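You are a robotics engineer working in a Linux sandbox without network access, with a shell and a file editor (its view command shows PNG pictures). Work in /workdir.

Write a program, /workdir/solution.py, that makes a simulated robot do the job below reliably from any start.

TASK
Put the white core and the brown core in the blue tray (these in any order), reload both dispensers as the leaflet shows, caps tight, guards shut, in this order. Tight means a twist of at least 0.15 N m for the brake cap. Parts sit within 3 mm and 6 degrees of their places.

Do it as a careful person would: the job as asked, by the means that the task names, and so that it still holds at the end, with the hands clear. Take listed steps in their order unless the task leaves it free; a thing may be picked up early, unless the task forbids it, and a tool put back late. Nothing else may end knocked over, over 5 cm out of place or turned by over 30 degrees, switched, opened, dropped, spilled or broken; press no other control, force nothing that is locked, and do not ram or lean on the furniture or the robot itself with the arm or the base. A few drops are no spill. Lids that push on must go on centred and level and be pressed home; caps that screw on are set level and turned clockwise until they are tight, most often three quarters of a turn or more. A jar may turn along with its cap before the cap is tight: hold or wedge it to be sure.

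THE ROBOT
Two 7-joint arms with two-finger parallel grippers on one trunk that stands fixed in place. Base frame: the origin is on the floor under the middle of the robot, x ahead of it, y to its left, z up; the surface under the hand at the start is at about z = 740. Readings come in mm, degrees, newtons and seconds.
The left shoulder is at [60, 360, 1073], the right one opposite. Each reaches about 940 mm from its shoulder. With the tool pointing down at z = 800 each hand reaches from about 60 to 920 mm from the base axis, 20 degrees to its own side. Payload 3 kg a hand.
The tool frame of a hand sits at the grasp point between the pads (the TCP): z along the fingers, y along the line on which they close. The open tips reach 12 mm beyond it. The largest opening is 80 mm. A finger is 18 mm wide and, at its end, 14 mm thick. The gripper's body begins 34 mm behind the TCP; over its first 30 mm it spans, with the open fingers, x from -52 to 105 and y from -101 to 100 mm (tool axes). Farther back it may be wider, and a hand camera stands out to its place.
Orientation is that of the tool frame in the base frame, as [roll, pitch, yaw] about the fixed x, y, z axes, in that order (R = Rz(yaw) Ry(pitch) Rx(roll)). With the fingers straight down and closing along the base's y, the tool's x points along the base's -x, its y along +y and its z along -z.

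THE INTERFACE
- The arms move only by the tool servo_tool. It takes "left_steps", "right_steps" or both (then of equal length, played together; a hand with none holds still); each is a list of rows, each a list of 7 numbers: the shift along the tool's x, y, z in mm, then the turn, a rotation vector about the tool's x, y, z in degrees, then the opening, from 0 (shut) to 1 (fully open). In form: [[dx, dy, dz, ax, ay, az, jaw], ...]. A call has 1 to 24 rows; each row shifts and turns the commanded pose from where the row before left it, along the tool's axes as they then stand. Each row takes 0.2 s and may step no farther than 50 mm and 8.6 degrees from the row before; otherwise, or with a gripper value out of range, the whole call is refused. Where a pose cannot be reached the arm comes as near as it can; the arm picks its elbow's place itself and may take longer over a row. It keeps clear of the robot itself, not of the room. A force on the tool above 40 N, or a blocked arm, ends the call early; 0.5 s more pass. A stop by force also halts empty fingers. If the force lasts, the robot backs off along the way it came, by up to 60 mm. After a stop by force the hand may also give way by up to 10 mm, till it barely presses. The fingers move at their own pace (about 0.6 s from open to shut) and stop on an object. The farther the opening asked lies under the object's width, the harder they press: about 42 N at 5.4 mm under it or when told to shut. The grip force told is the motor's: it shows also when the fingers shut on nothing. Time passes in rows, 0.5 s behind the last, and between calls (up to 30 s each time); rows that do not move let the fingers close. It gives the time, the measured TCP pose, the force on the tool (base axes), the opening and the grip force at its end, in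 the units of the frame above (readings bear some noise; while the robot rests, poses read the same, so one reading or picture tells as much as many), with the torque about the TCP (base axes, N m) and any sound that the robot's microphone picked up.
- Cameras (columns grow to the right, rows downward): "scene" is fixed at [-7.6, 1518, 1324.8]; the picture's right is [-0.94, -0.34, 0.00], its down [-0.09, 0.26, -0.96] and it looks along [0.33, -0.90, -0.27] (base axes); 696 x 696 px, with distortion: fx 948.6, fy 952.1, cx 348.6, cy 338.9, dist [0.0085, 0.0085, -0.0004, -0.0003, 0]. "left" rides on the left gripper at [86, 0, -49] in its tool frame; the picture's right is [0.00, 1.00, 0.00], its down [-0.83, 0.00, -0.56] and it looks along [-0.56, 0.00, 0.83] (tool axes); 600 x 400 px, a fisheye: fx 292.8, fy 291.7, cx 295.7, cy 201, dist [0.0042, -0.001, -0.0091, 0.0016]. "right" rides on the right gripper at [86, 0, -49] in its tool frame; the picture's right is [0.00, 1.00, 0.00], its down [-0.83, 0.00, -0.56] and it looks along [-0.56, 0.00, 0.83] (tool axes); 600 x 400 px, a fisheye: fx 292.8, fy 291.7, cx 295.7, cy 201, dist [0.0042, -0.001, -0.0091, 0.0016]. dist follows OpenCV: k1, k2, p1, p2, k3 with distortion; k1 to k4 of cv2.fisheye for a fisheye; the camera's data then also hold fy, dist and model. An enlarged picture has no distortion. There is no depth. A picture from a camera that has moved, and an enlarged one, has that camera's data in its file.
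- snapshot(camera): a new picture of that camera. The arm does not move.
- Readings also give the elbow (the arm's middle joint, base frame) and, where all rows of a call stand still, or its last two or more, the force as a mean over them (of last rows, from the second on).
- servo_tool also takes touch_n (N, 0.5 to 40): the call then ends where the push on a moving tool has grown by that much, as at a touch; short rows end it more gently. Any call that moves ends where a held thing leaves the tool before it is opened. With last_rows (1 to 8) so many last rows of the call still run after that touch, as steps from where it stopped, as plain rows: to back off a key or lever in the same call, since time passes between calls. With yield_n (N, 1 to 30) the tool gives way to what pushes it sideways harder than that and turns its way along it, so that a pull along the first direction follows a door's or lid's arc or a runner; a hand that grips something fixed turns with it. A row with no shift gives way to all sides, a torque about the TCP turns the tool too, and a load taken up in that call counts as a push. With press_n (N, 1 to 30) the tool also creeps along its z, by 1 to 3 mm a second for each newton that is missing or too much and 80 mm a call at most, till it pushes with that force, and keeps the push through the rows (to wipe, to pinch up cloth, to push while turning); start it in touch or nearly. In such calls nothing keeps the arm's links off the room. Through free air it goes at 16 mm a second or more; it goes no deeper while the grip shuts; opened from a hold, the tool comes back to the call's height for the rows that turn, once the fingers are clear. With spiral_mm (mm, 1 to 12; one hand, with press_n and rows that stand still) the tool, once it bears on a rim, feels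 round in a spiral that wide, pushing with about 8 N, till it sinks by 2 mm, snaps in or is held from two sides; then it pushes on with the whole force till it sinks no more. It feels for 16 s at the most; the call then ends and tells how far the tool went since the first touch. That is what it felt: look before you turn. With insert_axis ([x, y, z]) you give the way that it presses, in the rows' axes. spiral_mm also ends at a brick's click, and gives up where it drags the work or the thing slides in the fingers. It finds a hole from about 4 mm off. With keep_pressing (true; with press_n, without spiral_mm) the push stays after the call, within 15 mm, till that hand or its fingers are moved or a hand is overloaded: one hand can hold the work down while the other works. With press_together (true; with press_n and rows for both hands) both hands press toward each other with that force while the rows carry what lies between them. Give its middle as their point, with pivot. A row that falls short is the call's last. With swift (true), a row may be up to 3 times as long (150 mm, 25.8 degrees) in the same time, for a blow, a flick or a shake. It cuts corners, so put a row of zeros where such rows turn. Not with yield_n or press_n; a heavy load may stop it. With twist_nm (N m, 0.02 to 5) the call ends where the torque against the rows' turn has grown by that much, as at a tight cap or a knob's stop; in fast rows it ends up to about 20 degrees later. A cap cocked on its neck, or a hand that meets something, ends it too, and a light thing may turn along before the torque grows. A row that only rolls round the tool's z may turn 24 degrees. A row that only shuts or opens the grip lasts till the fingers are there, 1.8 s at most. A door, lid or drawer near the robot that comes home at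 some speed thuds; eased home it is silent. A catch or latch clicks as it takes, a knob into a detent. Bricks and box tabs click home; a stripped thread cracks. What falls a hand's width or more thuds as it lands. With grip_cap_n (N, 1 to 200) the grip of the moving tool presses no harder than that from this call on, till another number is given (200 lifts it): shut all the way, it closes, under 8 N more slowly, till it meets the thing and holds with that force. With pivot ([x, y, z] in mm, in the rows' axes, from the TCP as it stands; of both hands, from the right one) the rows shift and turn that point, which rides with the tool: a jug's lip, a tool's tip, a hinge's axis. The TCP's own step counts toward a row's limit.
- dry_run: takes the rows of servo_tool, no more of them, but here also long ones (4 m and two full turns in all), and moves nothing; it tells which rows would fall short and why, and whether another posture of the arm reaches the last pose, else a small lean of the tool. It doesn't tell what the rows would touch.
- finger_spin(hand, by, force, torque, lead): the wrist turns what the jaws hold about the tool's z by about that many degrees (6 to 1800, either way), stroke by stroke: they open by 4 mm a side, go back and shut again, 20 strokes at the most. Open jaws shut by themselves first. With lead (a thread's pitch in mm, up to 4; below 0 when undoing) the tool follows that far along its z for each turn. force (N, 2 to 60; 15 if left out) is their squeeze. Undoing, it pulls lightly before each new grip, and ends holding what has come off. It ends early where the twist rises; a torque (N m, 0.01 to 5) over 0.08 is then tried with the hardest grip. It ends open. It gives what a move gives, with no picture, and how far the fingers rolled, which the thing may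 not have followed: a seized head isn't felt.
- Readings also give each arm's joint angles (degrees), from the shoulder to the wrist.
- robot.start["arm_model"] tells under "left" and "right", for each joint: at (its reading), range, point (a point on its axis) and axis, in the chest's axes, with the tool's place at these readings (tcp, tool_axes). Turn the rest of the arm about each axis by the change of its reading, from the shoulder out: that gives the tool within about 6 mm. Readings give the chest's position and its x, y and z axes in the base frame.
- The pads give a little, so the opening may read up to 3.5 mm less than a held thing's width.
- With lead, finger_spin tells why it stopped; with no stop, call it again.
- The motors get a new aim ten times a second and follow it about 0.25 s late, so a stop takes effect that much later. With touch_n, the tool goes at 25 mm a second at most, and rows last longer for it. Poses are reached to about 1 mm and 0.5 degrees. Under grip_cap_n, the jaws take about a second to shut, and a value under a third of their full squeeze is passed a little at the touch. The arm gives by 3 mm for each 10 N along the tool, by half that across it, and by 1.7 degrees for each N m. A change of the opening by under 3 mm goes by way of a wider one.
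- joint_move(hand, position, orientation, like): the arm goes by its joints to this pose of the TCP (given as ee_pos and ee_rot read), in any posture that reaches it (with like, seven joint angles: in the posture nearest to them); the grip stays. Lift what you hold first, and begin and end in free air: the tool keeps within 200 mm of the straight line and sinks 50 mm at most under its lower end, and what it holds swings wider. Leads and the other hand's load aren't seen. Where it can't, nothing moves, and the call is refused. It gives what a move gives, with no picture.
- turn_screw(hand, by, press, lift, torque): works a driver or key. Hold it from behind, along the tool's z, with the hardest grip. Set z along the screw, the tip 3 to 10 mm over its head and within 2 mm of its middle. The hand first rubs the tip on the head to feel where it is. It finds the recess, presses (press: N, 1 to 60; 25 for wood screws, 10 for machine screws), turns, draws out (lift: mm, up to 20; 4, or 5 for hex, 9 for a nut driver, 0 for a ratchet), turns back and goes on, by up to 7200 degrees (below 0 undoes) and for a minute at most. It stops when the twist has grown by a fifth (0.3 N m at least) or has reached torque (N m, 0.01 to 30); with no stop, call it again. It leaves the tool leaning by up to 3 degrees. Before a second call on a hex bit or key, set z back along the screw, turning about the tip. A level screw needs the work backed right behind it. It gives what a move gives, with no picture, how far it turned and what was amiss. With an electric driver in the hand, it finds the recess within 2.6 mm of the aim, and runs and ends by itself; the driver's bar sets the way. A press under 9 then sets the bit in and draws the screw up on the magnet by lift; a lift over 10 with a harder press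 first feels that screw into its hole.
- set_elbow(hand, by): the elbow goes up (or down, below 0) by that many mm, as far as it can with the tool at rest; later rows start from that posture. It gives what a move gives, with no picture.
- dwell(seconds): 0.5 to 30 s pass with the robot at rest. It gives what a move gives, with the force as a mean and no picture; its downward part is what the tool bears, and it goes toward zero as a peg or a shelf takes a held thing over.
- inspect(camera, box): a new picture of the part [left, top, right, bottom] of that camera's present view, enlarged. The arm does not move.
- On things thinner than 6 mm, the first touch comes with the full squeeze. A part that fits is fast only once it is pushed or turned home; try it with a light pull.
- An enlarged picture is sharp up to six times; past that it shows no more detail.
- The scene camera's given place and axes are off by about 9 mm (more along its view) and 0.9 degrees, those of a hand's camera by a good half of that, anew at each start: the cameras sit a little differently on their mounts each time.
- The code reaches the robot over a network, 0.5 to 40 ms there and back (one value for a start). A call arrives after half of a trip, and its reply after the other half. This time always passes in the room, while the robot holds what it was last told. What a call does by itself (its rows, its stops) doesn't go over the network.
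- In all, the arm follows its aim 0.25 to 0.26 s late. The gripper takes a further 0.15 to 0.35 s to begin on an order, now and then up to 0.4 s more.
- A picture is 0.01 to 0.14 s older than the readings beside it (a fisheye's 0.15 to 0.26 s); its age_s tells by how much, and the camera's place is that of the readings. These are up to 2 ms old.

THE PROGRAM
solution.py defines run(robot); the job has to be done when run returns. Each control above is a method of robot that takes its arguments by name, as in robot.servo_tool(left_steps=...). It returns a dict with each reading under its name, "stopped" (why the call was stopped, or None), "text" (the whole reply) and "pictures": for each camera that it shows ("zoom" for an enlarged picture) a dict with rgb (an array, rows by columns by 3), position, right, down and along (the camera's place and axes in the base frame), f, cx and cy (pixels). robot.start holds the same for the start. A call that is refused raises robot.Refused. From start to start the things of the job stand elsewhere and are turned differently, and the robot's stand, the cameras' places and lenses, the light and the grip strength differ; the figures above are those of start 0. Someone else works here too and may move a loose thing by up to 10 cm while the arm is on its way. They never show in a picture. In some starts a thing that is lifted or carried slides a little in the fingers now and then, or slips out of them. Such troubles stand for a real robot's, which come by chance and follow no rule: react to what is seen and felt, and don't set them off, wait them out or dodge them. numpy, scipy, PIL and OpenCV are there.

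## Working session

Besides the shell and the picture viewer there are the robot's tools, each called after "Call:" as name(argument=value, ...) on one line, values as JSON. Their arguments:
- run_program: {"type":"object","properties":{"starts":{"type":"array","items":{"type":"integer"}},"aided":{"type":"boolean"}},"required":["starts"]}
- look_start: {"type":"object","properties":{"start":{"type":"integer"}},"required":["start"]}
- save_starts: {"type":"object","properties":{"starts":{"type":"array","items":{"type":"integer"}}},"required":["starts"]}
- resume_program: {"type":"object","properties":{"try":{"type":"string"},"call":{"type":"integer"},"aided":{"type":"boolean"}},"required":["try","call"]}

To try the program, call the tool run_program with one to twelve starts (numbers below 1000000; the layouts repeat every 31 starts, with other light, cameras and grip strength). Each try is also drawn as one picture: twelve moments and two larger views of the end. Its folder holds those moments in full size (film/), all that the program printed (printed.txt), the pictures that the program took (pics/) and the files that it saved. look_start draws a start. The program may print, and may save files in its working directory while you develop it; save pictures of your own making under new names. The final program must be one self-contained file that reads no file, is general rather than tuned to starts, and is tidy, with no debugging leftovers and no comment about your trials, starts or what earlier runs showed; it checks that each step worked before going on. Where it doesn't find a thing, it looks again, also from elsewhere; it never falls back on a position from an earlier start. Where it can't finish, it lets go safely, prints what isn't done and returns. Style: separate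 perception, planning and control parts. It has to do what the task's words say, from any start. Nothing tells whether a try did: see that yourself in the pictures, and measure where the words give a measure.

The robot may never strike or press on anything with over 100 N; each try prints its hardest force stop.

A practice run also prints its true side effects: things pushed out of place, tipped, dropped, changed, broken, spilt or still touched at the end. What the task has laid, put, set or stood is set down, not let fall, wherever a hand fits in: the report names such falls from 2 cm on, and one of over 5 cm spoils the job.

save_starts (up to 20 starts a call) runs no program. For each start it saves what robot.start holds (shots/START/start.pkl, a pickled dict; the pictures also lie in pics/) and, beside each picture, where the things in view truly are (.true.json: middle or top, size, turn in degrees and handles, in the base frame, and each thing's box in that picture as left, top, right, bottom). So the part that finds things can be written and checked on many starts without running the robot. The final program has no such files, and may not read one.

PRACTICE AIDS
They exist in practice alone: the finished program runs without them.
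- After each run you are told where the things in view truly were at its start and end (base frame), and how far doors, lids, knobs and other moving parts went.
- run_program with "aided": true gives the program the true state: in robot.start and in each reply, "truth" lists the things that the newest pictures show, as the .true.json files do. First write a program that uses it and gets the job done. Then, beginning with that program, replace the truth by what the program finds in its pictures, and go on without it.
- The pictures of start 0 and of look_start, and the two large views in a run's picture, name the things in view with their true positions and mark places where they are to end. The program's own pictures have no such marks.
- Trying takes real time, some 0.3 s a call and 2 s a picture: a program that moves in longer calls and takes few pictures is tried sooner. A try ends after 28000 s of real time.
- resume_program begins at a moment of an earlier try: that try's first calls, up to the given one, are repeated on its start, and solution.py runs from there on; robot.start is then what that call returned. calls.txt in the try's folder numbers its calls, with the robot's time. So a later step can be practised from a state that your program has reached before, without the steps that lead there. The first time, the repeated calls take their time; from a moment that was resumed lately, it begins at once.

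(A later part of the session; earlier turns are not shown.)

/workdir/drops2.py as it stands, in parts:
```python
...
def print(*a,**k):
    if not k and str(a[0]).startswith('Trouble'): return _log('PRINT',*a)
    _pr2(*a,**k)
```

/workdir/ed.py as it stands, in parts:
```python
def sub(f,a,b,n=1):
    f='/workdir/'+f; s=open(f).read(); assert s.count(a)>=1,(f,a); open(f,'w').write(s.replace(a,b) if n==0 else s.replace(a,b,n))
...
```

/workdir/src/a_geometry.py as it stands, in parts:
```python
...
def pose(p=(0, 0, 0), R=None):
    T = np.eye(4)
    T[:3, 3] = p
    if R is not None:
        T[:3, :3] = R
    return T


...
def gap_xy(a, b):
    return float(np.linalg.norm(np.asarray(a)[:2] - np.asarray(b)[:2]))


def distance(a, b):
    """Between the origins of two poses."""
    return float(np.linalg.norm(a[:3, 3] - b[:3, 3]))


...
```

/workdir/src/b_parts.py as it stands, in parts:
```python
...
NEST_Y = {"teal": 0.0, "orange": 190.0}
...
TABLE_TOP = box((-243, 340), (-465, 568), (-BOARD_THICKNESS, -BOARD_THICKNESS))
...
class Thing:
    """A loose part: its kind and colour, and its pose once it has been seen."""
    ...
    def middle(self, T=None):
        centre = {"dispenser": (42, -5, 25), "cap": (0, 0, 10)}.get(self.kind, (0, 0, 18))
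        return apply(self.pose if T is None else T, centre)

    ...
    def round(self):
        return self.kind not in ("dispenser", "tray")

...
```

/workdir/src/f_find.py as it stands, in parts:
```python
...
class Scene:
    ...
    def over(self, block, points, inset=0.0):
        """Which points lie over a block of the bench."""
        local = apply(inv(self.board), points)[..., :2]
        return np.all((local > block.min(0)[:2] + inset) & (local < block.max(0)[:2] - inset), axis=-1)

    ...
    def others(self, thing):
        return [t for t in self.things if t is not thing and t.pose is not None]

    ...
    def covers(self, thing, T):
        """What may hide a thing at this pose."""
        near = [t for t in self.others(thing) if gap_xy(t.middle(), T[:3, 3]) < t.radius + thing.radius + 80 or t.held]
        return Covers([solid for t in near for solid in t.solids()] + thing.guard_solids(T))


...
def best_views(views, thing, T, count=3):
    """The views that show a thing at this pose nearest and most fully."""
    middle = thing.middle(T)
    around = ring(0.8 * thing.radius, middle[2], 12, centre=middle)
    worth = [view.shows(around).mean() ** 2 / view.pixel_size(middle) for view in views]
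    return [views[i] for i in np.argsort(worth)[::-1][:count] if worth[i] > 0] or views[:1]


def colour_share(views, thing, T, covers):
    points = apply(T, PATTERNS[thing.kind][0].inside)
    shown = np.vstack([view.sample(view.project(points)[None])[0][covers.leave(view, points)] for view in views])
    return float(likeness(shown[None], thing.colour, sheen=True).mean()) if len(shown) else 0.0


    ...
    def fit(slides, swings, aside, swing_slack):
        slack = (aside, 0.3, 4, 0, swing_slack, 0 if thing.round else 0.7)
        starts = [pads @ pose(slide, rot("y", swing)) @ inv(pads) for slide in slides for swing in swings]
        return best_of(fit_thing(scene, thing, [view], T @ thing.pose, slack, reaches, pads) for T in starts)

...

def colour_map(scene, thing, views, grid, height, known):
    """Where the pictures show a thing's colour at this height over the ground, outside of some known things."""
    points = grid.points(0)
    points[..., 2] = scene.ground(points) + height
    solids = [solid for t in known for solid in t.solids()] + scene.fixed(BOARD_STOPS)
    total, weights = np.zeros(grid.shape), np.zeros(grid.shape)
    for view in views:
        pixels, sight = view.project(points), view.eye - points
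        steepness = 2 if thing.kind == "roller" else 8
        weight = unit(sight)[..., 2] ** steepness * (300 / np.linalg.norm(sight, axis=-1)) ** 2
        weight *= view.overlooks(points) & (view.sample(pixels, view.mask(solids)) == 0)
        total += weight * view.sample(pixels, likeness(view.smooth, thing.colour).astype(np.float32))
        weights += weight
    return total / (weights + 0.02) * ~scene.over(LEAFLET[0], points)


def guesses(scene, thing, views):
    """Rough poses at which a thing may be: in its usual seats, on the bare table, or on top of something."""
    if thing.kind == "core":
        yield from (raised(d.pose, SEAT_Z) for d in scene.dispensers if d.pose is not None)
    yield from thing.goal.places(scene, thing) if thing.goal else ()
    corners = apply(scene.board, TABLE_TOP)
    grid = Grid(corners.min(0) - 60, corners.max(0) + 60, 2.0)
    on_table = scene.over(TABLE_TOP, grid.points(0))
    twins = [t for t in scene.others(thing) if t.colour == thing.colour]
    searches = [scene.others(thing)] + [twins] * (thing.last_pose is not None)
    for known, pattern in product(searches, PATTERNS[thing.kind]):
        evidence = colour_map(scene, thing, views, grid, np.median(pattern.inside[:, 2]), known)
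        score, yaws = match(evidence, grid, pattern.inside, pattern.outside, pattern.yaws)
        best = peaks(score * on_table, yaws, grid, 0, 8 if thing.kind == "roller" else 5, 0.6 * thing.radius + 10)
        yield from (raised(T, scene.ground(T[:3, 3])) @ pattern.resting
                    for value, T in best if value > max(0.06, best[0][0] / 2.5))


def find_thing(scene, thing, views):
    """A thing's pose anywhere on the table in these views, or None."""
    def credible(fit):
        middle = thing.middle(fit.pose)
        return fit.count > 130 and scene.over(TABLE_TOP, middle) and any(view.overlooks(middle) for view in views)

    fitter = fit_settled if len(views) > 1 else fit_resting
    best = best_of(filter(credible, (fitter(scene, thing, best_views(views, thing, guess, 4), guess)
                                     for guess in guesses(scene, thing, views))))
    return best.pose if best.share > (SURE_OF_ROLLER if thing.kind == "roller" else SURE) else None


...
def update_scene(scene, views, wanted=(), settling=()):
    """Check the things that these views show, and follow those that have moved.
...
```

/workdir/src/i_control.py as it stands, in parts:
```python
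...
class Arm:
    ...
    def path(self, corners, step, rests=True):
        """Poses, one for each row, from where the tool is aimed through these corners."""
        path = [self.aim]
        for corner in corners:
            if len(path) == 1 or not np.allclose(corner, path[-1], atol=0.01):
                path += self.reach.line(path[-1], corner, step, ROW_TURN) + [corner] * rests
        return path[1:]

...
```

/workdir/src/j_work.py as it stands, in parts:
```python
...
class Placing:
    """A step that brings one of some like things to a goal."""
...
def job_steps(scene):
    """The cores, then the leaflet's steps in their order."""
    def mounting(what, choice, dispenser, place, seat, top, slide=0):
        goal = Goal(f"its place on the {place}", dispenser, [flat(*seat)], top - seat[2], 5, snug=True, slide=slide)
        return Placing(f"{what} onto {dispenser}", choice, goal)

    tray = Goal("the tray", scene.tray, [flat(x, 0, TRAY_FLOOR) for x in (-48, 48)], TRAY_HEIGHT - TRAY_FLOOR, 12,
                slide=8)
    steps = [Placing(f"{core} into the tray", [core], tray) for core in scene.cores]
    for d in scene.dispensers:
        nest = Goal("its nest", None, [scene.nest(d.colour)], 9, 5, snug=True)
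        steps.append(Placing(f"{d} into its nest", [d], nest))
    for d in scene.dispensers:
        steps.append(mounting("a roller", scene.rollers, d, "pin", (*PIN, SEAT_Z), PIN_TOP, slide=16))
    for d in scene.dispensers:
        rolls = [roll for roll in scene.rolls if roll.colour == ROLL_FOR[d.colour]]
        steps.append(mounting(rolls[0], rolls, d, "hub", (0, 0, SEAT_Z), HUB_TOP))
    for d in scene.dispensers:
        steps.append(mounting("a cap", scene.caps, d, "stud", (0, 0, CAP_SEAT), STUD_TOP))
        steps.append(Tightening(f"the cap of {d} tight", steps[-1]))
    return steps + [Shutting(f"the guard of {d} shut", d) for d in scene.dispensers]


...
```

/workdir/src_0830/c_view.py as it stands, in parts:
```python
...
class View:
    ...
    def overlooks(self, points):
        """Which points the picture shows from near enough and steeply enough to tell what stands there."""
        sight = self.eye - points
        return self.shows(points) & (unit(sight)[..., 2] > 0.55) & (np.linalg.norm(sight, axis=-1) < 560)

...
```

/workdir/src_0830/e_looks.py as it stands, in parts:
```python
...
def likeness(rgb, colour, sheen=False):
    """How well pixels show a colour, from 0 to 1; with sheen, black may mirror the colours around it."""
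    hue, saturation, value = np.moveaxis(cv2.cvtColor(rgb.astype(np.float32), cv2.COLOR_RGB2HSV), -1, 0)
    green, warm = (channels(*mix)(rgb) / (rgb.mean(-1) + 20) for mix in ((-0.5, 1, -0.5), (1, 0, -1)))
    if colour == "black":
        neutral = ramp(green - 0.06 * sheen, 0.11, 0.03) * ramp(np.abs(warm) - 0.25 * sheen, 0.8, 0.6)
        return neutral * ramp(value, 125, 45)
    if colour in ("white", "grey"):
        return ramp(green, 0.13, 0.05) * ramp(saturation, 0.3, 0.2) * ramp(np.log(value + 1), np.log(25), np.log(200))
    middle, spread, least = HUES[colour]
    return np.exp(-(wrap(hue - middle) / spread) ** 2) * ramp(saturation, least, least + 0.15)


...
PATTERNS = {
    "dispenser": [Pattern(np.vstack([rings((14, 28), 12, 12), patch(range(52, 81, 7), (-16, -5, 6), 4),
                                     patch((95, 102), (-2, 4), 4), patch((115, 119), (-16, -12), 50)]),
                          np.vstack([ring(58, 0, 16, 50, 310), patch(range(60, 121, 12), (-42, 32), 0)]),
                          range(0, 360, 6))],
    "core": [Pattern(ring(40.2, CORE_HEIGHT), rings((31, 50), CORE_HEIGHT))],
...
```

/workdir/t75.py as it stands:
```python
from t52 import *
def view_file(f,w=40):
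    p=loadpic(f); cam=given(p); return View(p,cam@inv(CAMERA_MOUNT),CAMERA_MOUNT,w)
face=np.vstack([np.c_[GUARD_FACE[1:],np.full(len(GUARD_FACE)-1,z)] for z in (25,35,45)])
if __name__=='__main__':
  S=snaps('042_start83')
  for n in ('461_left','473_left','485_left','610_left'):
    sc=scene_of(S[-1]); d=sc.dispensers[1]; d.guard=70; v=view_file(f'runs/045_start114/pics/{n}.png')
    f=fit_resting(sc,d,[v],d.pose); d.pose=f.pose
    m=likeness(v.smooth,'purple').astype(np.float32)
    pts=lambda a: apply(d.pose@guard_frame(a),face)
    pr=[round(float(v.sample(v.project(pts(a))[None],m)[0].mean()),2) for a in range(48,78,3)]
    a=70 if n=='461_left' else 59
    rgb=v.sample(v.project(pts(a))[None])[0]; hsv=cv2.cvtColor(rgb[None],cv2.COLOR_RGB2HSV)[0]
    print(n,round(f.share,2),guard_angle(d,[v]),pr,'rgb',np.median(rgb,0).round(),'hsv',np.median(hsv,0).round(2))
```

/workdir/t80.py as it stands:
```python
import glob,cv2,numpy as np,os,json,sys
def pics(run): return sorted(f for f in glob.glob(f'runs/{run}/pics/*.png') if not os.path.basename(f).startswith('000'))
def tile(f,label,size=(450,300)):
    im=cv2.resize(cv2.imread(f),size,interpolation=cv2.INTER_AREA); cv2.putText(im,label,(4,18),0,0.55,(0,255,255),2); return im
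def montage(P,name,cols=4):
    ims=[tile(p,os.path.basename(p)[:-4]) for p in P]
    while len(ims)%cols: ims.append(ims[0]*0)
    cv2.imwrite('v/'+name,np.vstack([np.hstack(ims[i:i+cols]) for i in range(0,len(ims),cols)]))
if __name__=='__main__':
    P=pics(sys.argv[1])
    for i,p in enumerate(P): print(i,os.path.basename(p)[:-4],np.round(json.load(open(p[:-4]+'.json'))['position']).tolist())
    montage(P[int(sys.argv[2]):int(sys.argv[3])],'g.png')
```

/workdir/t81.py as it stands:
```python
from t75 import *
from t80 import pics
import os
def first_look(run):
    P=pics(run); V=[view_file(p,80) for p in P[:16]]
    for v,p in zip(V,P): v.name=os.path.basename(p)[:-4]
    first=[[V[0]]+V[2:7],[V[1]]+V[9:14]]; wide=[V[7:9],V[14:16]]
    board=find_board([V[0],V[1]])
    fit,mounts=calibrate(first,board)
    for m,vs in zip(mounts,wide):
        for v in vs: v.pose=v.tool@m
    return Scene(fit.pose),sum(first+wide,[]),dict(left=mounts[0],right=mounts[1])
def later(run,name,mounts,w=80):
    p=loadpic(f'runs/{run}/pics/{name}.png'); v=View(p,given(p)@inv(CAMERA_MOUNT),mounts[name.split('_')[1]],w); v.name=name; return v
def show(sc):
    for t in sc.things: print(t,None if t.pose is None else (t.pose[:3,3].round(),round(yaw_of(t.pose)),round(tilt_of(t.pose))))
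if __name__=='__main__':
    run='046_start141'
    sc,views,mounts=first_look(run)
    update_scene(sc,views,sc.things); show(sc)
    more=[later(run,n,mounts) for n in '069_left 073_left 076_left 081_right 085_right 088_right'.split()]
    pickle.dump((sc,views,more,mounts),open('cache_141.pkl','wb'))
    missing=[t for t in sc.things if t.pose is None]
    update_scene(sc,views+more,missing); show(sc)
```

```bash
cd /workdir; cp -r src src_1250; cp solution.py solution_046.py; cat src/b_*.py; cat ed.py; grep -n "white\|brown" src/*.py
```

```text
# ======================================================================== the parts
# A solid is the vertex array of a convex block; a part is a list of solids in its own frame,
# whose origin is the middle of its foot.


def top_of(solid):
    return float(solid[:, 2].max())


def disc(radius, z0, z1, centre=(0, 0)):
    return prism(ring(radius, 0, 24 if radius < 20 else 60, centre=centre), z0, z1)


def strip(one_side, other_side, z0, z1):
    """Blocks that fill the space between two lines of equally many points."""
    a, b = np.asarray(one_side, float), np.asarray(other_side, float)
    return [prism([a[i], a[i + 1], b[i + 1], b[i]], z0, z1) for i in range(len(a) - 1)]


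def band(inner, outer, z0, z1, start=0.0, end=359.99):
    count = int((end - start) / 15) + 2
    return strip(ring(inner, 0, count, start, end), ring(outer, 0, count, start, end), z0, z1)


def box(x, y, z):
    return prism([(x[0], y[0]), (x[1], y[0]), (x[1], y[1]), (x[0], y[1])], *z)


TABLE_Z = 740.0

# The board's frame is that of the right-hand nest, on the board's top, with x toward the leaflet.
BOARD_THICKNESS = 12.2
BOARD_SLAB = box((-55, 145), (-152, 264), (-BOARD_THICKNESS, 0))
NEST_Y = {"teal": 0.0, "orange": 190.0}
NEST_DOT, NEST_DOT_RADIUS = (114.9, 47.95), 15.9
NEST_STOPS = ([apply(flat(0, 0, 0, a), np.vstack([box((44.6, 53), (-8, 8), (0, 0))[:4],
                                                  box((46.5, 53), (-8, 8), (7.5, 7.5))[:4]]))
               for a in (70, 145, -145, -70)]
              + [np.vstack([disc(4.4, 0, 6.7, peg), ring(3.1, 8.9, 24, centre=peg)])
                 for peg in ((103.4, 17.2), (109.9, -32.7))])
BOARD_STOPS = [stop + [0, y, 0] for y in NEST_Y.values() for stop in NEST_STOPS]
LEAFLET = [box((146 + 4 * i, 345), (-165, 268), (-BOARD_THICKNESS, 7.0 * i)) for i in range(38)]
RACK = box((-192, -92), (-146, -102), (-BOARD_THICKNESS, 1.8))
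RACK_PINS = [disc(2.5, 0, 15, (x, -124)) for x in (-170, -114)]
TABLE_TOP = box((-243, 340), (-465, 568), (-BOARD_THICKNESS, -BOARD_THICKNESS))
WALL = box((340, 900), (-1500, 1500), (0, 2000))
SILL_X, SILL_Z = 280.0, 285.0

# A dispenser's frame is in the middle of its hub, with x toward the blade.
SEAT_Z = 12.0
HUB_TOP, CAP_DOWN, CAP_SEAT, STUD_TOP = 46.0, 47.0, 50.3, 61.0
PIN, PIN_TOP = (86.8, 3.6), 46.0
HINGE = (92.0, -21.2)
PLATE_X = (25, 35, 42, 52, 60, 68, 80, 89, 93, 105, 119)
PLATE = [disc(43.9, 0, 3.7)] + strip(
    np.c_[PLATE_X, (35, 28.3, 23.2, 19.6, 16.8, 15.6, 16.5, 17.1, 16.0, 7.1, -0.3)],
    np.c_[PLATE_X, (-33, -29.7, -27.9, -26.3, -25.4, -24.7, -23.7, -25.3, -26.3, -27, -24)], 0, 3.7)
HUB_INNER, HUB_OUTER, HUB_RIM = 33.7, 36.9, 44.6
HUB = [s for a in (0, 180) for s in band(HUB_INNER, HUB_OUTER, 0, HUB_RIM, a - 52, a + 52)]
NOSE = prism([(132.3, -9), (120.5, -3), (104.5, -19.5), (104.7, -26.5), (116.3, -26.5)], 0, 50)
FITTINGS = [disc(7, 0, 46.6), disc(3, 0, STUD_TOP), disc(3, 0, PIN_TOP, PIN), disc(8, 5, 51, HINGE)]

# The guard in the frame of its hinge, as it stands at GUARD_OPEN degrees; at 0 it is home.
GUARD_OPEN, GUARD_TOP = 70.0, 49.5
GUARD_FACE = np.array([(13, 3.2), (10.6, -33.8), (7.7, -68.8), (6.3, -78.8), (4.3, -88.8), (1.2, -98.8),
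                       (-3.7, -108.8), (-9, -116.3), (-14.5, -122.8)])
GUARD = strip(GUARD_FACE, GUARD_FACE - [2.2, 0], SEAT_Z, GUARD_TOP)

CORE_INNER, CORE_OUTER, CORE_HEIGHT = 37.8, 42.5, 36.0
ROLL_INNER, ROLL_OUTER, ROLL_HEIGHT = 38.1, 60.0, 35.0
ROLLER_RADIUS, ROLLER_HEIGHT = 8.5, 36.0
LYING = 35.0  # a roller tilted more than this lies on its side
END_OVER_END = pose(UP * ROLLER_HEIGHT, rot("x", 180))
CAP_RADIUS, KNOB_RADIUS, CAP_HEIGHT = 43.0, 15.0, 23.0
TRAY_SIZE, TRAY_HEIGHT, TRAY_FLOOR = (215.0, 115.0), 29.5, 4.0
TRAY_OUTSIDE = np.vstack([ring(9, z, 4, a, a + 90, corner) for size, z in (((188, 89), 0), ((197, 97), TRAY_HEIGHT))
                          for a, corner in zip((0, 90, 180, 270), rectangle(*size))])

SOLIDS = {
    "dispenser": PLATE + HUB + [NOSE] + FITTINGS,
    "core": band(CORE_INNER, CORE_OUTER, 0, CORE_HEIGHT),
    "roll": band(ROLL_INNER, ROLL_OUTER, 0, ROLL_HEIGHT),
    "roller": [disc(ROLLER_RADIUS, 0, ROLLER_HEIGHT)],
    "cap": [disc(CAP_RADIUS, 0, 3), disc(KNOB_RADIUS, 0, CAP_HEIGHT)],
    "tray": [prism(rectangle(205, 105), 0, TRAY_FLOOR)]
    + strip(rectangle(*TRAY_SIZE)[[0, 1, 2, 3, 0]], rectangle(205, 105)[[0, 1, 2, 3, 0]], 0, TRAY_HEIGHT),
}


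def guard_frame(angle):
    return flat(*HINGE, 0, angle - GUARD_OPEN)


class Thing:
    """A loose part: its kind and colour, and its pose once it has been seen."""

    def __init__(self, colour, kind, T=None):
        self.colour, self.kind, self.pose = colour, kind, T
        self.guard = GUARD_OPEN if kind == "dispenser" else None
        self.last_pose = T  # kept while the thing is out of sight
        self.base = None  # the dispenser or tray that carries it
        self.goal, self.held, self.fell = None, False, False
        self.turned = 0.0  # how far a cap has been screwed on

    def __str__(self):
        return f"the {self.colour} {self.kind}"

    def guard_solids(self, T):
        return [] if self.guard is None else [apply(T @ guard_frame(self.guard), s) for s in GUARD]

    def solids(self, T=None):
        """In the base frame, for the thing where it is or at pose T."""
        T = self.pose if T is None else T
        return [apply(T, s) for s in SOLIDS[self.kind]] + self.guard_solids(T)

    def middle(self, T=None):
        centre = {"dispenser": (42, -5, 25), "cap": (0, 0, 10)}.get(self.kind, (0, 0, 18))
        return apply(self.pose if T is None else T, centre)

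    def motion_since(self, T):
        """The rigid motion that brought the thing from pose T to where it is, less a round thing's spin."""
        if not self.round:
            return self.pose @ inv(T)
        axis = self.pose[:3, 2] * np.sign(self.pose[:3, 2] @ T[:3, 2] + 1e-9)
        return pose(self.middle(), turn_between(T[:3, 2], axis)) @ pose(-self.middle(T))

    def lies(self, T=None):
        return self.kind == "roller" and tilt_of(self.pose if T is None else T) > LYING

    @property
    def done(self):
        return self.goal is not None and self.goal.met(self)

    @property
    def round(self):
        return self.kind not in ("dispenser", "tray")

    @property
    def radius(self):
        return {"dispenser": 95, "core": 48, "roll": 65, "roller": 22, "cap": 46, "tray": 125}[self.kind]


# The hand in the tool frame. The camera's axes are right, down and along its view.
TIP = 12.0
FULL_OPENING = 80.0
WRIST = np.vstack([ring(85, z, 24) for z in range(-260, -124, 27)])
CAMERA_MOUNT = pose((86, 0, -49), rot("y", -34.23) @ rot("z", 90))


def hand_boxes(opening):
    """(x range, y range, z range) of the blocks of the hand."""
    finger = [((-9, 9), (0, 14.2), (-6, TIP)), ((-9.5, 9.5), (5, 19.5), (-14, -6)),
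              ((-10, 10), (9, 25.5), (-35, -14))]
    fingers = [(x, sorted(side * (np.array(y) + opening / 2)), z) for x, y, z in finger for side in (1, -1)]
    return fingers + [((-20, 20), (-101, 101), (-112, -34.6)), ((-53, -20), (-18, 18), (-82, -45)),
                      ((70, 108), (-13, 13), (-82, -49)), ((20, 70), (-13, 13), (-112, -75)),
                      ((-45, 45), (-45, 45), (-125, -105))]
def sub(f,a,b,n=1):
    f='/workdir/'+f; s=open(f).read(); assert s.count(a)>=1,(f,a); open(f,'w').write(s.replace(a,b) if n==0 else s.replace(a,b,n))
def between(f,a,b,new):
    f='/workdir/'+f; s=open(f).read(); i=s.index(a); j=s.index(b,i) if b else len(s); open(f,'w').write(s[:i]+new+s[j:])
A,B,C,D,E,F,G,H,I,J=['src/'+n+'.py' for n in 'a_geometry b_parts c_view d_edges e_looks f_find g_plan h_moves i_control j_work'.split()]
src/e_looks.py:33:        "red": (5, 9, 0.3), "yellow": (48, 9, 0.45), "brown": (32, 12, 0.25)}
src/e_looks.py:47:    if colour in ("white", "grey"):
src/f_find.py:15:        self.cores = [Thing(colour, "core") for colour in ("white", "brown")]
```

```bash
cd /workdir; cat src/g_*.py; cat runs/046_start127/printed.txt
```

```text
# ======================================================================== planning: reach and room

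MARGINS = {2: np.inf, 4: 1.0, 7: 0.3, 12: 0.1}  # with what it costs for a point of the hand to come within them
DETOUR_HEIGHT, HIGHEST = 170.0, 480.0  # of the tool over the table: from where a way round is sought, and at most
TRAVEL_HEIGHT = 72.0  # over the table: clears every loose thing, wherever it stands
SLIDE_ROOM = 14.0  # kept under a load besides the margins, since it may slide down in the fingers


class Reach:
    """Where one arm can put its tool."""

    def __init__(self, shoulder):
        self.shoulder, self.side = shoulder, np.sign(shoulder[1])
        self.caution = 0.0  # grows where the arm has fallen short

    def middle_yaw(self, T):
        """The tool's yaw there with the wrist in the middle of its roll."""
        return bearing(apply(T, (0, 0, -207)) - self.shoulder) - 45 * self.side

    def unwound_yaw(self, T):
        return self.middle_yaw(T) + wrap(tool_yaw(T) - self.middle_yaw(T))

    def spare(self, T):
        """What is left of the arm's stretch (mm), swing or wrist roll (degrees); below 0 it is out of reach."""
        to_shoulder = self.shoulder - apply(T, (0, 0, -207))
        sideways = to_shoulder - (to_shoulder @ T[:3, 2]) * T[:3, 2]
        stretch = np.linalg.norm(to_shoulder - 88 * unit(sideways))
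        swing = 62 - self.side * bearing(-to_shoulder * [1, -1, 1])
        roll = 142 - abs(wrap(tool_yaw(T) - self.middle_yaw(T)))
        return min(713 - stretch, stretch - 270, 2 * swing, roll) - self.caution

    def line(self, a, b, step, turn):
        """Poses along the straight way from a (left out) to b, turning the way that the wrist allows."""
        yaw_a, yaw_b = self.unwound_yaw(a), self.unwound_yaw(b)
        rest = rot("z", -yaw_a) @ a[:3, :3]
        tip = rotvec(rest.T @ rot("z", -yaw_b) @ b[:3, :3])
        count = np.ceil(max(np.linalg.norm(b[:3, 3] - a[:3, 3]) / step,
                            (abs(yaw_b - yaw_a) + np.linalg.norm(tip)) / turn, 1))
        return [pose(a[:3, 3] + f * (b[:3, 3] - a[:3, 3]),
                     rot("z", yaw_a + f * (yaw_b - yaw_a)) @ rest @ from_rotvec(f * tip))
                for f in np.arange(1, count + 1) / count]


@lru_cache(maxsize=None)
def hand_points(opening):
    """Points on the surface of the hand and wrist, in the tool frame."""
    points = [WRIST]
    for i, block in enumerate(hand_boxes(opening)):
        spacing = 4.5 if i < 6 else 9 if i < 10 else 25
        x, y, z = (np.linspace(a, b, int((b - a) / spacing) + 2) for a, b in block)
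        cube = np.stack(np.meshgrid(x, y, z[-5:], indexing="ij"), -1)
        skin = np.ones(cube.shape[:3], bool)
        skin[1:-1, 1:-1, :-1] = False
        points.append(cube[skin])
    return np.vstack(points)


def grown(heights, margin):
    return cv2.dilate(heights.astype(np.float32), cv2.getStructuringElement(cv2.MORPH_ELLIPSE, (2 * margin + 1,) * 2))


class Relief:
    """A height map of the table with some solids on it, grown by each of the safety margins."""

    def __init__(self, scene, solids):
        self.scene, self.grid = scene, Grid((150, -750), (1200, 800), 1.0)
        self.ground = np.maximum(self.grid.heights(scene.fixed([BOARD_SLAB, RACK])), scene.table_z)
        low = self.grid.heights(scene.fixed(BOARD_STOPS + RACK_PINS) + list(solids))
        tall = self.grid.heights(scene.fixed(LEAFLET + [WALL]))
        self.tops = np.maximum(low, tall)
        self.maps = {m: grown(np.maximum(self.ground, self.tops + m / 2), m) for m in MARGINS}
        self.passing = np.maximum(grown(np.maximum(self.ground, low + 6), 12), grown(tall, min(MARGINS)))

    @classmethod
    def around(cls, scene, *left_out):
        """Of everything that stands on the table but these things."""
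        standing = [t for t in scene.things if t.pose is not None and not (t.held or (t.base and t.base.held))]
        return cls(scene, [solid for thing in standing if thing not in left_out for solid in thing.solids()])

    def at_sill(self, points):
        local = apply(inv(self.scene.board), points)
        return np.any((local[:, 0] > SILL_X) & (local[:, 2] > SILL_Z))

    def lift_needed(self, points, heights):
        """How far these points must rise to be clear of a height map; below 0 they are."""
        return float((heights[self.grid.cells(points)] - points[:, 2]).max())

    def grazes(self, points):
        """Whether these points come near to anything."""
        return self.at_sill(points) or self.lift_needed(points, self.maps[max(MARGINS)]) > 0

    def crowding(self, points):
        """What it costs to have the hand's points here; infinite where they or their way down would touch something."""
        if self.at_sill(points + (8, 0, 110)):
            return np.inf
        cells = self.grid.cells(points)
        near = {m: np.count_nonzero(self.maps[m][cells] > points[:, 2]) for m in MARGINS}
        return sum(MARGINS[m] * np.sqrt(count) for m, count in near.items() if count)


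def safe_height(relief, T, points):
    """The lowest height of the tool at which it, with these points, can pass over this place."""
    points = apply(T, points)
    return T[2, 3] + max(relief.lift_needed(points, relief.passing) + SLIDE_ROOM,
                         relief.scene.table_z + TRAVEL_HEIGHT - points[:, 2].min())


def plan_route(reach, relief, start, goal, points):
    """Corners of a way from start to goal: up, across at a safe height, and down."""
    def lifted(T, height):
        return raised(T, max(0, height - T[2, 3]))

    def plan(way):
        samples = [start] + [T for a, b in zip(way, way[1:]) for T in reach.line(a, b, 12, 5)]
        height = max(safe_height(relief, T, points) for T in samples)
        samples = [lifted(T, height) for T in samples]
        short = max(-reach.spare(T) for T in samples)
        risk = 10 * max(0, short - 8) + 30 * sum(relief.grazes(apply(T, points)) for T in samples)
        return Plan(cost=max(height, min(start[2, 3], goal[2, 3])) + len(samples) + risk, risk=risk, height=height,
                    corners=[lifted(T, height) for T in way] + [goal])

    best = plan([start, goal])
    if best.risk or best.height > relief.scene.table_z + DETOUR_HEIGHT:
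        a, b = start[:3, 3], goal[:3, 3]
        for p, back in ((a + b) / 2, 0), ((a + b) / 2, 80), ((a + b) / 2, 160), (a, 170), (b, 170):
            via = p - back * unit([*(p - reach.shoulder)[:2], 0])
            best = cheapest([best, plan([start, pose(via, start[:3, :3]), pose(via, goal[:3, :3]), goal])])
    if best.height > relief.scene.table_z + HIGHEST:
        raise Trouble("there is no free way for the arm")
    return best.corners


def viewpoint(point, span, yaw, lean):
    """The tool pose whose camera sees a point from `span` away, clear of the fingers."""
    R = pointing_down(yaw, lean)
    return pose(point - span * R @ rot("y", -20) @ UP - R @ CAMERA_MOUNT[:3, 3], R)


def plan_look(reach, relief, point, span, yaw, lean, hand):
    """A pose for a picture of a point, as near to the wished span, yaw and lean as reach and room allow."""
    for turn, tip, back in sorted(product(range(-180, 180, 15), range(-60, 61, 5), (0, 20, 40)),
                                  key=lambda c: abs(c[0]) / 4 + abs(c[1]) + c[2] / 10):
        T = viewpoint(point, span + back, yaw + turn, lean + tip)
        if (-36 < lean + tip < 42 and reach.spare(T) > 0 and safe_height(relief, T, hand) <= T[2, 3]
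                and not relief.grazes(apply(T, hand))):
            return T
    return None


# Camera spots (x, y, yaw, lean) in the board's frame that cover the table, and others for a second look.
OVERVIEWS = ({"left": ((-170, 200, 0, 20), (-170, 440, 0, 20), (10, 450, 0, 5)),
              "right": ((-170, -130, 0, 20), (-170, -360, 0, 20), (10, -330, 0, 5))},
             {"left": ((-40, 130, -90, 0), (-200, 260, -90, 0), (-130, 520, -90, 10), (90, 500, -45, 0)),
              "right": ((-40, -50, 90, 0), (-200, -170, 90, 0), (-130, -420, 90, 10), (90, -400, 45, 0))})
Working on: the white core into the tray
Working on: the brown core into the tray
Working on: the teal dispenser into its nest
Working on: the orange dispenser into its nest
Working on: a roller onto the teal dispenser
Working on: a roller onto the orange dispenser
Working on: the red roll onto the teal dispenser
Working on: the yellow roll onto the orange dispenser
Working on: a cap onto the teal dispenser
Working on: the cap of the teal dispenser tight
Working on: a cap onto the orange dispenser
Trouble: things are not where they were
Trouble: no hand can get at it
Trouble: no hand can get at it
Trouble: no hand can get at it
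Trouble: no hand can get at it
Trouble: no hand can get at it
Trouble: no hand can get at it
Trouble: no hand can get at it
Trouble: no hand can get at it
Trouble: no hand can get at it
Trouble: no hand can get at it
Trouble: no hand can get at it
Trouble: no hand can get at it
Stopped: too many tries came to nothing. Not done: a cap onto the orange dispenser; the cap of the orange dispenser tight; the guard of the teal dispenser shut; the guard of the orange dispenser shut
```

```bash
cd /workdir; python - <<'E'
from ed import *
sub(E,'''"red": (5, 9, 0.3), "yellow": (48, 9, 0.45), "brown": (32, 12, 0.25)}
''','''"red": (5, 9, 0.3), "yellow": (48, 9, 0.45), "brown": (33, 12, 0.15)}
# A camera's colour cast can make the white core look brown and the brown one white, so they count as alike.
SHADES = {"cardboard": ("white", "brown")}
''')
sub(E,'''    hue, saturation, value = np.moveaxis(cv2.cvtColor(rgb.astype''','''    if colour in SHADES:
        return np.max([likeness(rgb, shade) for shade in SHADES[colour]], axis=0)
    hue, saturation, value = np.moveaxis(cv2.cvtColor(rgb.astype''')
sub(F,'''[Thing(colour, "core") for colour in ("white", "brown")]''','''[Thing("cardboard", "core") for _ in NEST_Y]''')
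sub(F,'''def colour_map(scene, thing, views, grid, height, known):
    """Where the pictures show a thing's colour at this height''','''def colour_map(scene, thing, shade, views, grid, height, known):
    """Where the pictures show a thing's shade at this height''')
sub(F,"likeness(view.smooth, thing.colour).astype(np.float32))\n        weights","likeness(view.smooth, shade).astype(np.float32))\n        weights")
sub(F,'''    for known, pattern in product(searches, PATTERNS[thing.kind]):
        evidence = colour_map(scene, thing, views,''','''    for known, pattern, shade in product(searches, PATTERNS[thing.kind], SHADES.get(thing.colour, [thing.colour])):
        evidence = colour_map(scene, thing, shade, views,''')
sub(F,'''def find_thing(scene, thing, views):''','''def mistaken(scene, thing, T):
    """Whether a core at this pose would only be the other core, or the one inside a roll."""
    return thing.kind == "core" and any(t.kind in ("core", "roll") and np.linalg.norm(t.middle() - thing.middle(T)) < 25
                                        for t in scene.others(thing))


def find_thing(scene, thing, views):''')
sub(F,'''        return fit.count > 130 and scene.over(TABLE_TOP, middle) and any(view.overlooks(middle) for view in views)
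''','''        return (fit.count > 130 and scene.over(TABLE_TOP, middle) and not mistaken(scene, thing, fit.pose)
                and any(view.overlooks(middle) for view in views))
''')
sub(J,'''[Placing(f"{core} into the tray", [core], tray) for core in scene.cores]''','''[Placing(f"the {nth} core into the tray", scene.cores, tray) for nth in ("first", "second")]''')
E
grep -A1 "core into the tray" runs/*/printed.txt | grep Trouble | grep -v "046_start141" | head -40; cat drops.py | head -40
```

```text
# practice only: let go of the load at random moments
_play=Arm.play
class _R: rng=None; left=4
def _dropping(self,path,**o):
    if _R.rng is None: _R.rng=np.random.default_rng(int(abs(self.rig.robot.start['left_ee_pos'][0]*1000+self.rig.robot.start['right_ee_pos'][1]*10)))
    moving=len(path)>4 and distance(path[0],path[-1])>30
    if self.load is not None and not o and moving and self.opening==0 and _R.left and self.rig.other(self).load is None and _R.rng.random()<len(path)*0.0075:
        _R.left-=1
        k=int(_R.rng.integers(2,min(len(path)-1,21))); poses=[self.aim]+path[:k+3]; w=(self.width+5)/80
        rows=[[float(v) for v in (*T[:3,3],*rotvec(T[:3,:3]),0 if i<k else w)] for i,T in enumerate([inv(a)@b for a,b in zip(poses,poses[1:])])]
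        _log('DROP',self.load,poses[k][:3,3])
        try: self.rig.call('servo_tool',**{self.side+'_steps':rows})
        finally: self.aim=self.aim_after(poses)
        self.opening=w*80; self.play([self.aim]*3)
        raise Dropped(f'emulated drop of {self.load}')
    return _play(self,path,**o)
Arm.play=_dropping
```

```bash
cd /workdir; grep -H "DROP.*core" runs/*/log.txt | head -20; grep -H -i "trouble.*core" runs/*/printed.txt | head -20
```

```text
runs/037_start11/log.txt: 172.3 #87     DROP the white core [536.3  57.  840.6]
runs/037_start12/log.txt: 168.2 #86     DROP the white core [698.8 -72.9 856.5]
runs/037_start12/log.txt: 207.0 #106    DROP the white core [ 713.4 -128.1  844.9]
runs/037_start15/log.txt: 171.8 #86     DROP the white core [ 747.7 -169.4  860.5]
runs/037_start6/log.txt: 128.7 #64     DROP the white core [489.8 235.  850.5]
runs/037_start8/log.txt: 168.9 #85     DROP the brown core [ 559.8 -265.2  807.1]
runs/037_start8/log.txt: 205.8 #105    DROP the brown core [ 737.7 -282.   864.9]
runs/038_start0/log.txt: 130.0 #63     DROP the white core [520.  102.7 854.6]
runs/038_start0/log.txt: 178.1 #86     DROP the white core [ 635.1 -274.9  863.5]
runs/038_start1/log.txt: 131.1 #64     DROP the white core [593.6 264.5 853. ]
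runs/038_start1/log.txt: 224.5 #113    DROP the brown core [ 806.  -201.   863.6]
runs/038_start10/log.txt: 214.9 #111    DROP the brown core [ 634.2 -255.   851.8]
runs/038_start19/log.txt: 130.1 #65     DROP the white core [457.8 -36.7 847.4]
runs/038_start22/log.txt: 171.6 #87     DROP the white core [582.6 -24.8 859.4]
runs/038_start22/log.txt: 213.2 #107    DROP the white core [ 561.4 -132.1  848.3]
runs/038_start23/log.txt: 131.4 #63     DROP the white core [553.6 135.2 856.6]
runs/038_start23/log.txt: 233.4 #108    DROP the brown core [ 617.  -333.9  859. ]
runs/038_start7/log.txt: 136.6 #65     DROP the white core [575.2 215.9 850.5]
runs/041_start70/log.txt: 136.4 #64     DROP the white core [547.5 275.4 853.7]
runs/041_start70/log.txt: 234.1 #116    DROP the brown core [ 559.7 -265.4  848.9]
runs/037_start11/printed.txt:Trouble: emulated drop of the white core
runs/037_start12/printed.txt:Trouble: emulated drop of the white core
runs/037_start12/printed.txt:Trouble: emulated drop of the white core
runs/037_start15/printed.txt:Trouble: emulated drop of the white core
runs/037_start6/printed.txt:Trouble: emulated drop of the white core
runs/037_start8/printed.txt:Trouble: emulated drop of the brown core
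runs/037_start8/printed.txt:Trouble: emulated drop of the brown core
```

```bash
cd /workdir; export OMP_NUM_THREADS=1 OPENBLAS_NUM_THREADS=1; cat > t83.py <<'E'
from t81 import *
import time
for run in sys.argv[1:]:
    run=os.path.basename(run)
    try:
        sc,views,mounts=first_look(run)
    except Exception as e: print(run,'skip',e); continue
    t0=time.time()
    update_scene(sc,views,sc.dispensers+sc.rolls+sc.cores)
    out=[]
    for c in sc.cores:
        if c.pose is None: out.append(None); continue
        d=min((d for d in sc.dispensers if d.pose is not None),key=lambda d:distance(d.pose,c.pose))
        bv=best_views(views,c,c.pose,4)
        out.append((d.colour,round(gap_xy(d.pose[:3,3],c.pose[:3,3]),1),round(c.pose[2,3]-d.pose[2,3],1),[round(colour_share([v],c,c.pose,sc.covers(c,c.pose)),2) for v in bv]))
    print(run,out,round(time.time()-t0),flush=True)
E
(python t83.py 046_start141 runs/046_start1[2-3]* runs/046_start14[56] runs/046_start176 runs/045_start* runs/044_start* > o1.txt 2>&1 &) ; python t80.py 046_start127 0 1 | tail -60 | head -30
```

```text
36 207_left [821.0, 99.0, 986.0]
37 213_right [531.0, -142.0, 832.0]
38 220_right [832.0, -193.0, 908.0]
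39 231_right [826.0, -116.0, 984.0]
40 234_right [492.0, -384.0, 874.0]
41 242_right [571.0, -191.0, 907.0]
42 252_right [586.0, -167.0, 963.0]
43 256_left [644.0, -57.0, 860.0]
44 266_left [796.0, 178.0, 937.0]
45 278_left [765.0, 174.0, 996.0]
46 284_right [469.0, 121.0, 888.0]
47 293_right [702.0, -79.0, 953.0]
48 297_right [724.0, -44.0, 1039.0]
49 300_right [772.0, -161.0, 1039.0]
50 303_right [834.0, -101.0, 1044.0]
51 314_right [803.0, -88.0, 984.0]
52 319_left [499.0, 4.0, 890.0]
53 329_left [716.0, 91.0, 953.0]
54 339_left [711.0, 101.0, 979.0]
55 343_left [754.0, 281.0, 858.0]
56 350_left [676.0, -44.0, 952.0]
57 361_left [675.0, -27.0, 976.0]
58 366_right [708.0, -162.0, 903.0]
59 422_left [762.0, 395.0, 860.0]
60 425_left [892.0, 436.0, 1050.0]
61 428_left [780.0, 469.0, 1036.0]
62 431_left [801.0, 319.0, 1035.0]
63 436_left [948.0, 423.0, 1052.0]
64 440_left [799.0, 494.0, 999.0]
65 443_left [803.0, 341.0, 998.0]
```

View /workdir/runs/046_start127/film.png

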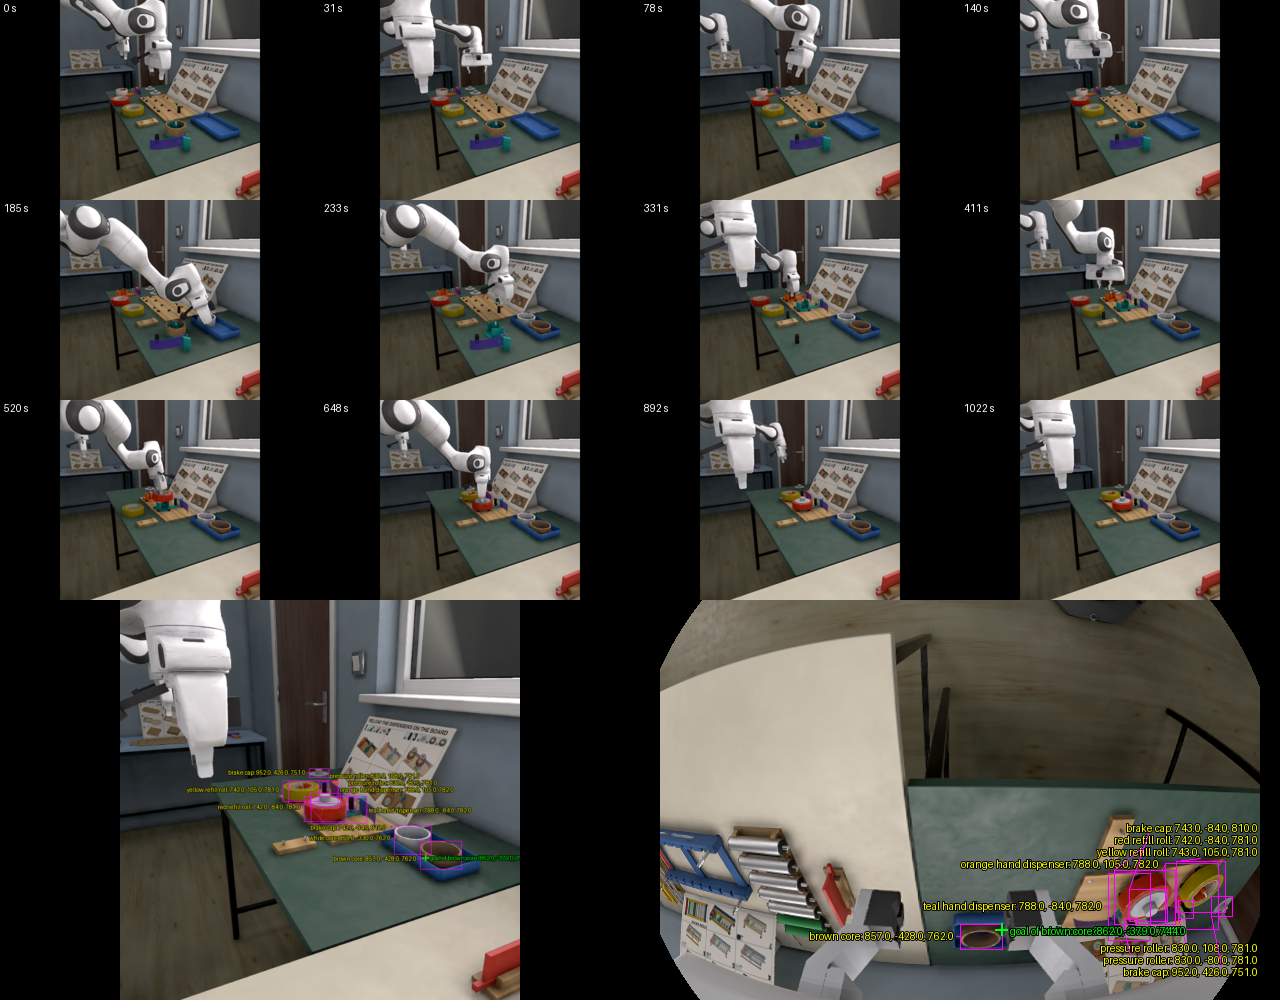

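```bash
cd /workdir; cat src/i_*.py; grep -n "def pointing_down" -A8 src/a_*.py; grep -n "^def " src/a_*.py; cat o1.txt; cat ex4.py | head -40; cat build.sh
```

```text
# ======================================================================== control

ROWS_PER_CALL = 24
ROW_TURN = 8.3
FULL_SQUEEZE, LIGHT_SQUEEZE, BEARING_DOWN = 200.0, 10.0, 5.0  # N


class Rig:
    """The robot with its latest readings."""

    def __init__(self, robot):
        self.robot, self.reading = robot, robot.start
        self.arms = (Arm(self, "left"), Arm(self, "right"))

    def other(self, arm):
        return self.arms[1 - self.arms.index(arm)]

    def arm_of(self, reach):
        return next(arm for arm in self.arms if arm.reach is reach)

    def call(self, control, **arguments):
        """Use one of the robot's controls; returns why it stopped early, if it did."""
        try:
            self.reading = getattr(self.robot, control)(**arguments)
        except self.robot.Refused as refusal:
            raise Trouble(f"the robot refused ({refusal})") from None
        stopped = self.reading["stopped"]
        if "left the tool" in (stopped or "") or any(arm.load and arm.width < arm.grip.width / 2 for arm in self.arms):
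            raise Dropped("it slipped out of the fingers")
        return stopped


class Arm:
    """One arm with its gripper and camera, and the thing that it holds."""

    def __init__(self, rig, side):
        self.rig, self.side, self.mount = rig, side, CAMERA_MOUNT
        start = rig.reading
        chest = pose(start["chest position"], np.array(start["chest axes"]).T)
        self.reach = Reach(apply(chest, start["arm_model"][side]["point"][0]))
        self.aim, self.opening, self.squeeze = self.pose, FULL_OPENING, FULL_SQUEEZE  # as last commanded
        self.load = self.in_hand = self.grip = None
        self.upright_posture = [float(angle) for angle in self.read("joint angles")]

    def read(self, name):
        return np.asarray(self.rig.reading[f"{self.side}_{name}"], float)

    @property
    def pose(self):
        return pose(self.read("ee_pos"), rot("xyz", self.read("ee_rot")))

    @property
    def width(self):
        return float(self.read("width"))

    def wound(self, limit):
        """Whether the arm is empty and its upper arm has twisted by more than this, toward its joints' ends."""
        return self.load is None and abs(self.read("joint angles")[2]) > limit

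    def swing(self, T):
        """Go to a pose by the joints, ending with the elbow up; the tool may swing wide, so the air has to be free."""
        angles = Rotation.from_matrix(T[:3, :3]).as_euler("xyz", degrees=True)
        try:
            self.rig.call("joint_move", hand=self.side, position=T[:3, 3].tolist(), orientation=angles.tolist(),
                          like=self.upright_posture)
        finally:
            self.aim = self.pose

    def path(self, corners, step, rests=True):
        """Poses, one for each row, from where the tool is aimed through these corners."""
        path = [self.aim]
        for corner in corners:
            if len(path) == 1 or not np.allclose(corner, path[-1], atol=0.01):
                path += self.reach.line(path[-1], corner, step, ROW_TURN) + [corner] * rests
        return path[1:]

    def play(self, path, **options):
        """Follow these poses; True if a touch that was asked for ended that."""
        for first in range(0, len(path), ROWS_PER_CALL):
            poses = [self.aim] + path[first:first + ROWS_PER_CALL]
            changes = [inv(a) @ b for a, b in zip(poses, poses[1:])]
            rows = [[float(v) for v in (*T[:3, 3], *rotvec(T[:3, :3]), self.opening / FULL_OPENING)] for T in changes]
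            try:
                stopped = self.rig.call("servo_tool", **{f"{self.side}_steps": rows}, **options)
            finally:
                self.aim = self.aim_after(poses)
            if stopped and not {"touch_n", "twist_nm"} & set(options):
                raise Trouble(f"the {self.side} arm was stopped ({stopped})")
            if stopped:
                return True
        return False

    def aim_after(self, poses):
        """The commanded pose after a call along these poses."""
        if "commanded pose is now the measured one" in self.rig.reading["text"]:
            return self.pose
        if self.rig.reading["stopped"]:
            poses = [poses[0]] + [T for a, b in zip(poses, poses[1:]) for T in self.reach.line(a, b, 0.2, 0.2)]
            poses = [min(poses, key=lambda T: distance(T, self.pose))]
        return poses[-1] if distance(poses[-1], self.pose) < 6 else self.pose

    def move(self, *corners, step=45.0):
        """Through free air."""
        for _ in range(2):
            self.play(self.path(corners, step))
            corners = corners[-1:]
            if distance(self.pose, corners[0]) < 6:
                return
        self.reach.caution += 8
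        raise Trouble(f"the {self.side} arm fell short")

    def settle(self, T):
        """Come exactly over a place that is near."""
        for _ in range(3):
            self.move(T, step=10.0)
            if gap_xy(self.pose[:3, 3], T[:3, 3]) < 0.9:
                return
            self.aim = shifted(self.aim, 0.6 * (self.pose - T)[:3, 3])

    def lift(self, height):
        self.move(raised(self.aim, height), step=10.0)

    def feel(self, *corners, force=4.0, step=5.0, rests=True):
        """Slowly, up to a touch; True if there was one."""
        return self.play(self.path(corners, step, rests), touch_n=force)

    def fingers(self, opening, squeeze=FULL_SQUEEZE):
        change = {} if squeeze == self.squeeze else {"grip_cap_n": squeeze}
        self.opening, self.squeeze = opening, squeeze
        self.play([self.aim] * 2, **change)

    def pinch(self, grip, squeeze=FULL_SQUEEZE):
        opening = self.opening
        if self.read("contact_force")[2] > 2:  # fingertips that rest on something could catch on it
            self.lift(1.5)
        self.fingers(0.0, squeeze)
        if abs(self.width - grip.width) > 3.5:
            self.fingers(opening)
            raise Trouble("the fingers did not shut on it")

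    def twist(self, T):
        """Turn what the fingers hold while bearing down on it, so that its base stays put; True if it resists."""
        return self.play(self.path([T], 5.0), press_n=BEARING_DOWN, twist_nm=0.12)

    def wrench(self, torque):
        """Turn on clockwise in small steps, with the full grip; True once the wrist feels this torque."""
        self.fingers(0.0)
        for _ in range(14):
            self.play([self.aim @ pose(R=rot("z", 0.8))] * 2, press_n=BEARING_DOWN)
            if self.read("wrist_torque")[2] >= torque:
                return True
        return False

    def snapshot(self):
        self.rig.call("dwell", seconds=0.5)  # a picture is older than the readings, so the arm must have come to rest
        picture = self.rig.robot.snapshot(camera=self.side)["pictures"][self.side]
        return View(picture, self.pose, self.mount, self.width)

    def points(self):
        """Points on the hand and its load, in the tool frame."""
        if self.load is None:
            return hand_points(5 * round(max(self.opening, self.width) / 5))
        return np.vstack([hand_points(5 * round(self.width / 5)), skin_points(self.load.solids(self.in_hand))])

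    def take(self, thing, planned, grip):
        """Shut the fingers on a thing, for which this tool pose was planned."""
        self.pinch(grip)
        self.load, self.in_hand, self.grip = thing, inv(planned) @ thing.pose, grip
        self.in_hand[[0, 2], 3] = (inv(self.pose) @ thing.pose)[[0, 2], 3]  # along y the pads draw it to their middle
        thing.held, thing.fell, thing.base, thing.turned = True, False, None, 0.0

    def release(self):
        thing, self.load = self.load, None
        thing.held = False
        self.fingers(self.grip.opening)
115:def pointing_down(yaw, lean=0.0):
116-    """Tool axes with the fingers down. At yaw 0 the camera is on the robot's side; lean raises it."""
117-    return rot("z", yaw) @ np.diag([-1.0, 1.0, -1.0]) @ rot("y", lean)
118-
119-
120-def tool_yaw(T):
121-    return bearing(T[:3, 1]) - 90.0
122-
123-
34:def rot(axis, degrees):
38:def rotvec(R):
42:def from_rotvec(v):
46:def pose(p=(0, 0, 0), R=None):
54:def flat(x, y, z, yaw=0.0):
59:def shifted(T, shift):
63:def inv(T):
67:def apply(T, points):
71:def unit(v):
76:def wrap(degrees):
80:def heading(degrees):
85:def bearing(v):
89:def yaw_of(T):
93:def angle_between(a, b):
97:def tilt_of(T):
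101:def gap_xy(a, b):
105:def distance(a, b):
110:def turn_between(a, b):
115:def pointing_down(yaw, lean=0.0):
120:def tool_yaw(T):
124:def tool_lean(T):
128:def raised(T, height):
132:def ring(radius, z, count=48, start=0.0, end=360.0, centre=(0, 0)):
137:def prism(outline, z0, z1):
142:def rectangle(length, width, centre=(0, 0), yaw=0.0):
046_start141 [('teal', 0.6, np.float64(12.0), [0.82, 0.67, 0.86, 0.79]), ('orange', 0.1, np.float64(12.0), [1.0, 1.0, 1.0, 0.53])] 18
046_start124 [('orange', 0.3, np.float64(12.0), [0.96, 0.96, 0.89, 0.97]), ('orange', 718.6, np.float64(12.3), [0.96, 0.96, 0.82, 0.82])] 31
def run(robot):
    P=__builtins__['print'] if isinstance(__builtins__,dict) else __builtins__.print
    s=robot.start; P(s['text'][:1500])
    rig=Rig(robot) if 'arm_model' in s else None
    P({k:v for k,v in s['arm_model']['left'].items() if k in('range','at')} if rig else list(s))
    arm=rig.arms[0]; arm.opening=0
    r=robot.dry_run(left_steps=[[0,-30,0,0,0,0,0]]); P(r['text'][:800])
    r=robot.servo_tool(left_steps=[[0,-10,0,0,0,0,0]]*3); P(r['text'][:1500])
#!/bin/sh
cd /workdir; if [ "$1" = clean ]; then cat src/*.py > solution.py; else cat src/*.py dbg.py > solution.py; fi; python -m py_compile solution.py && python -m pyflakes solution.py 2>/dev/null; true
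```

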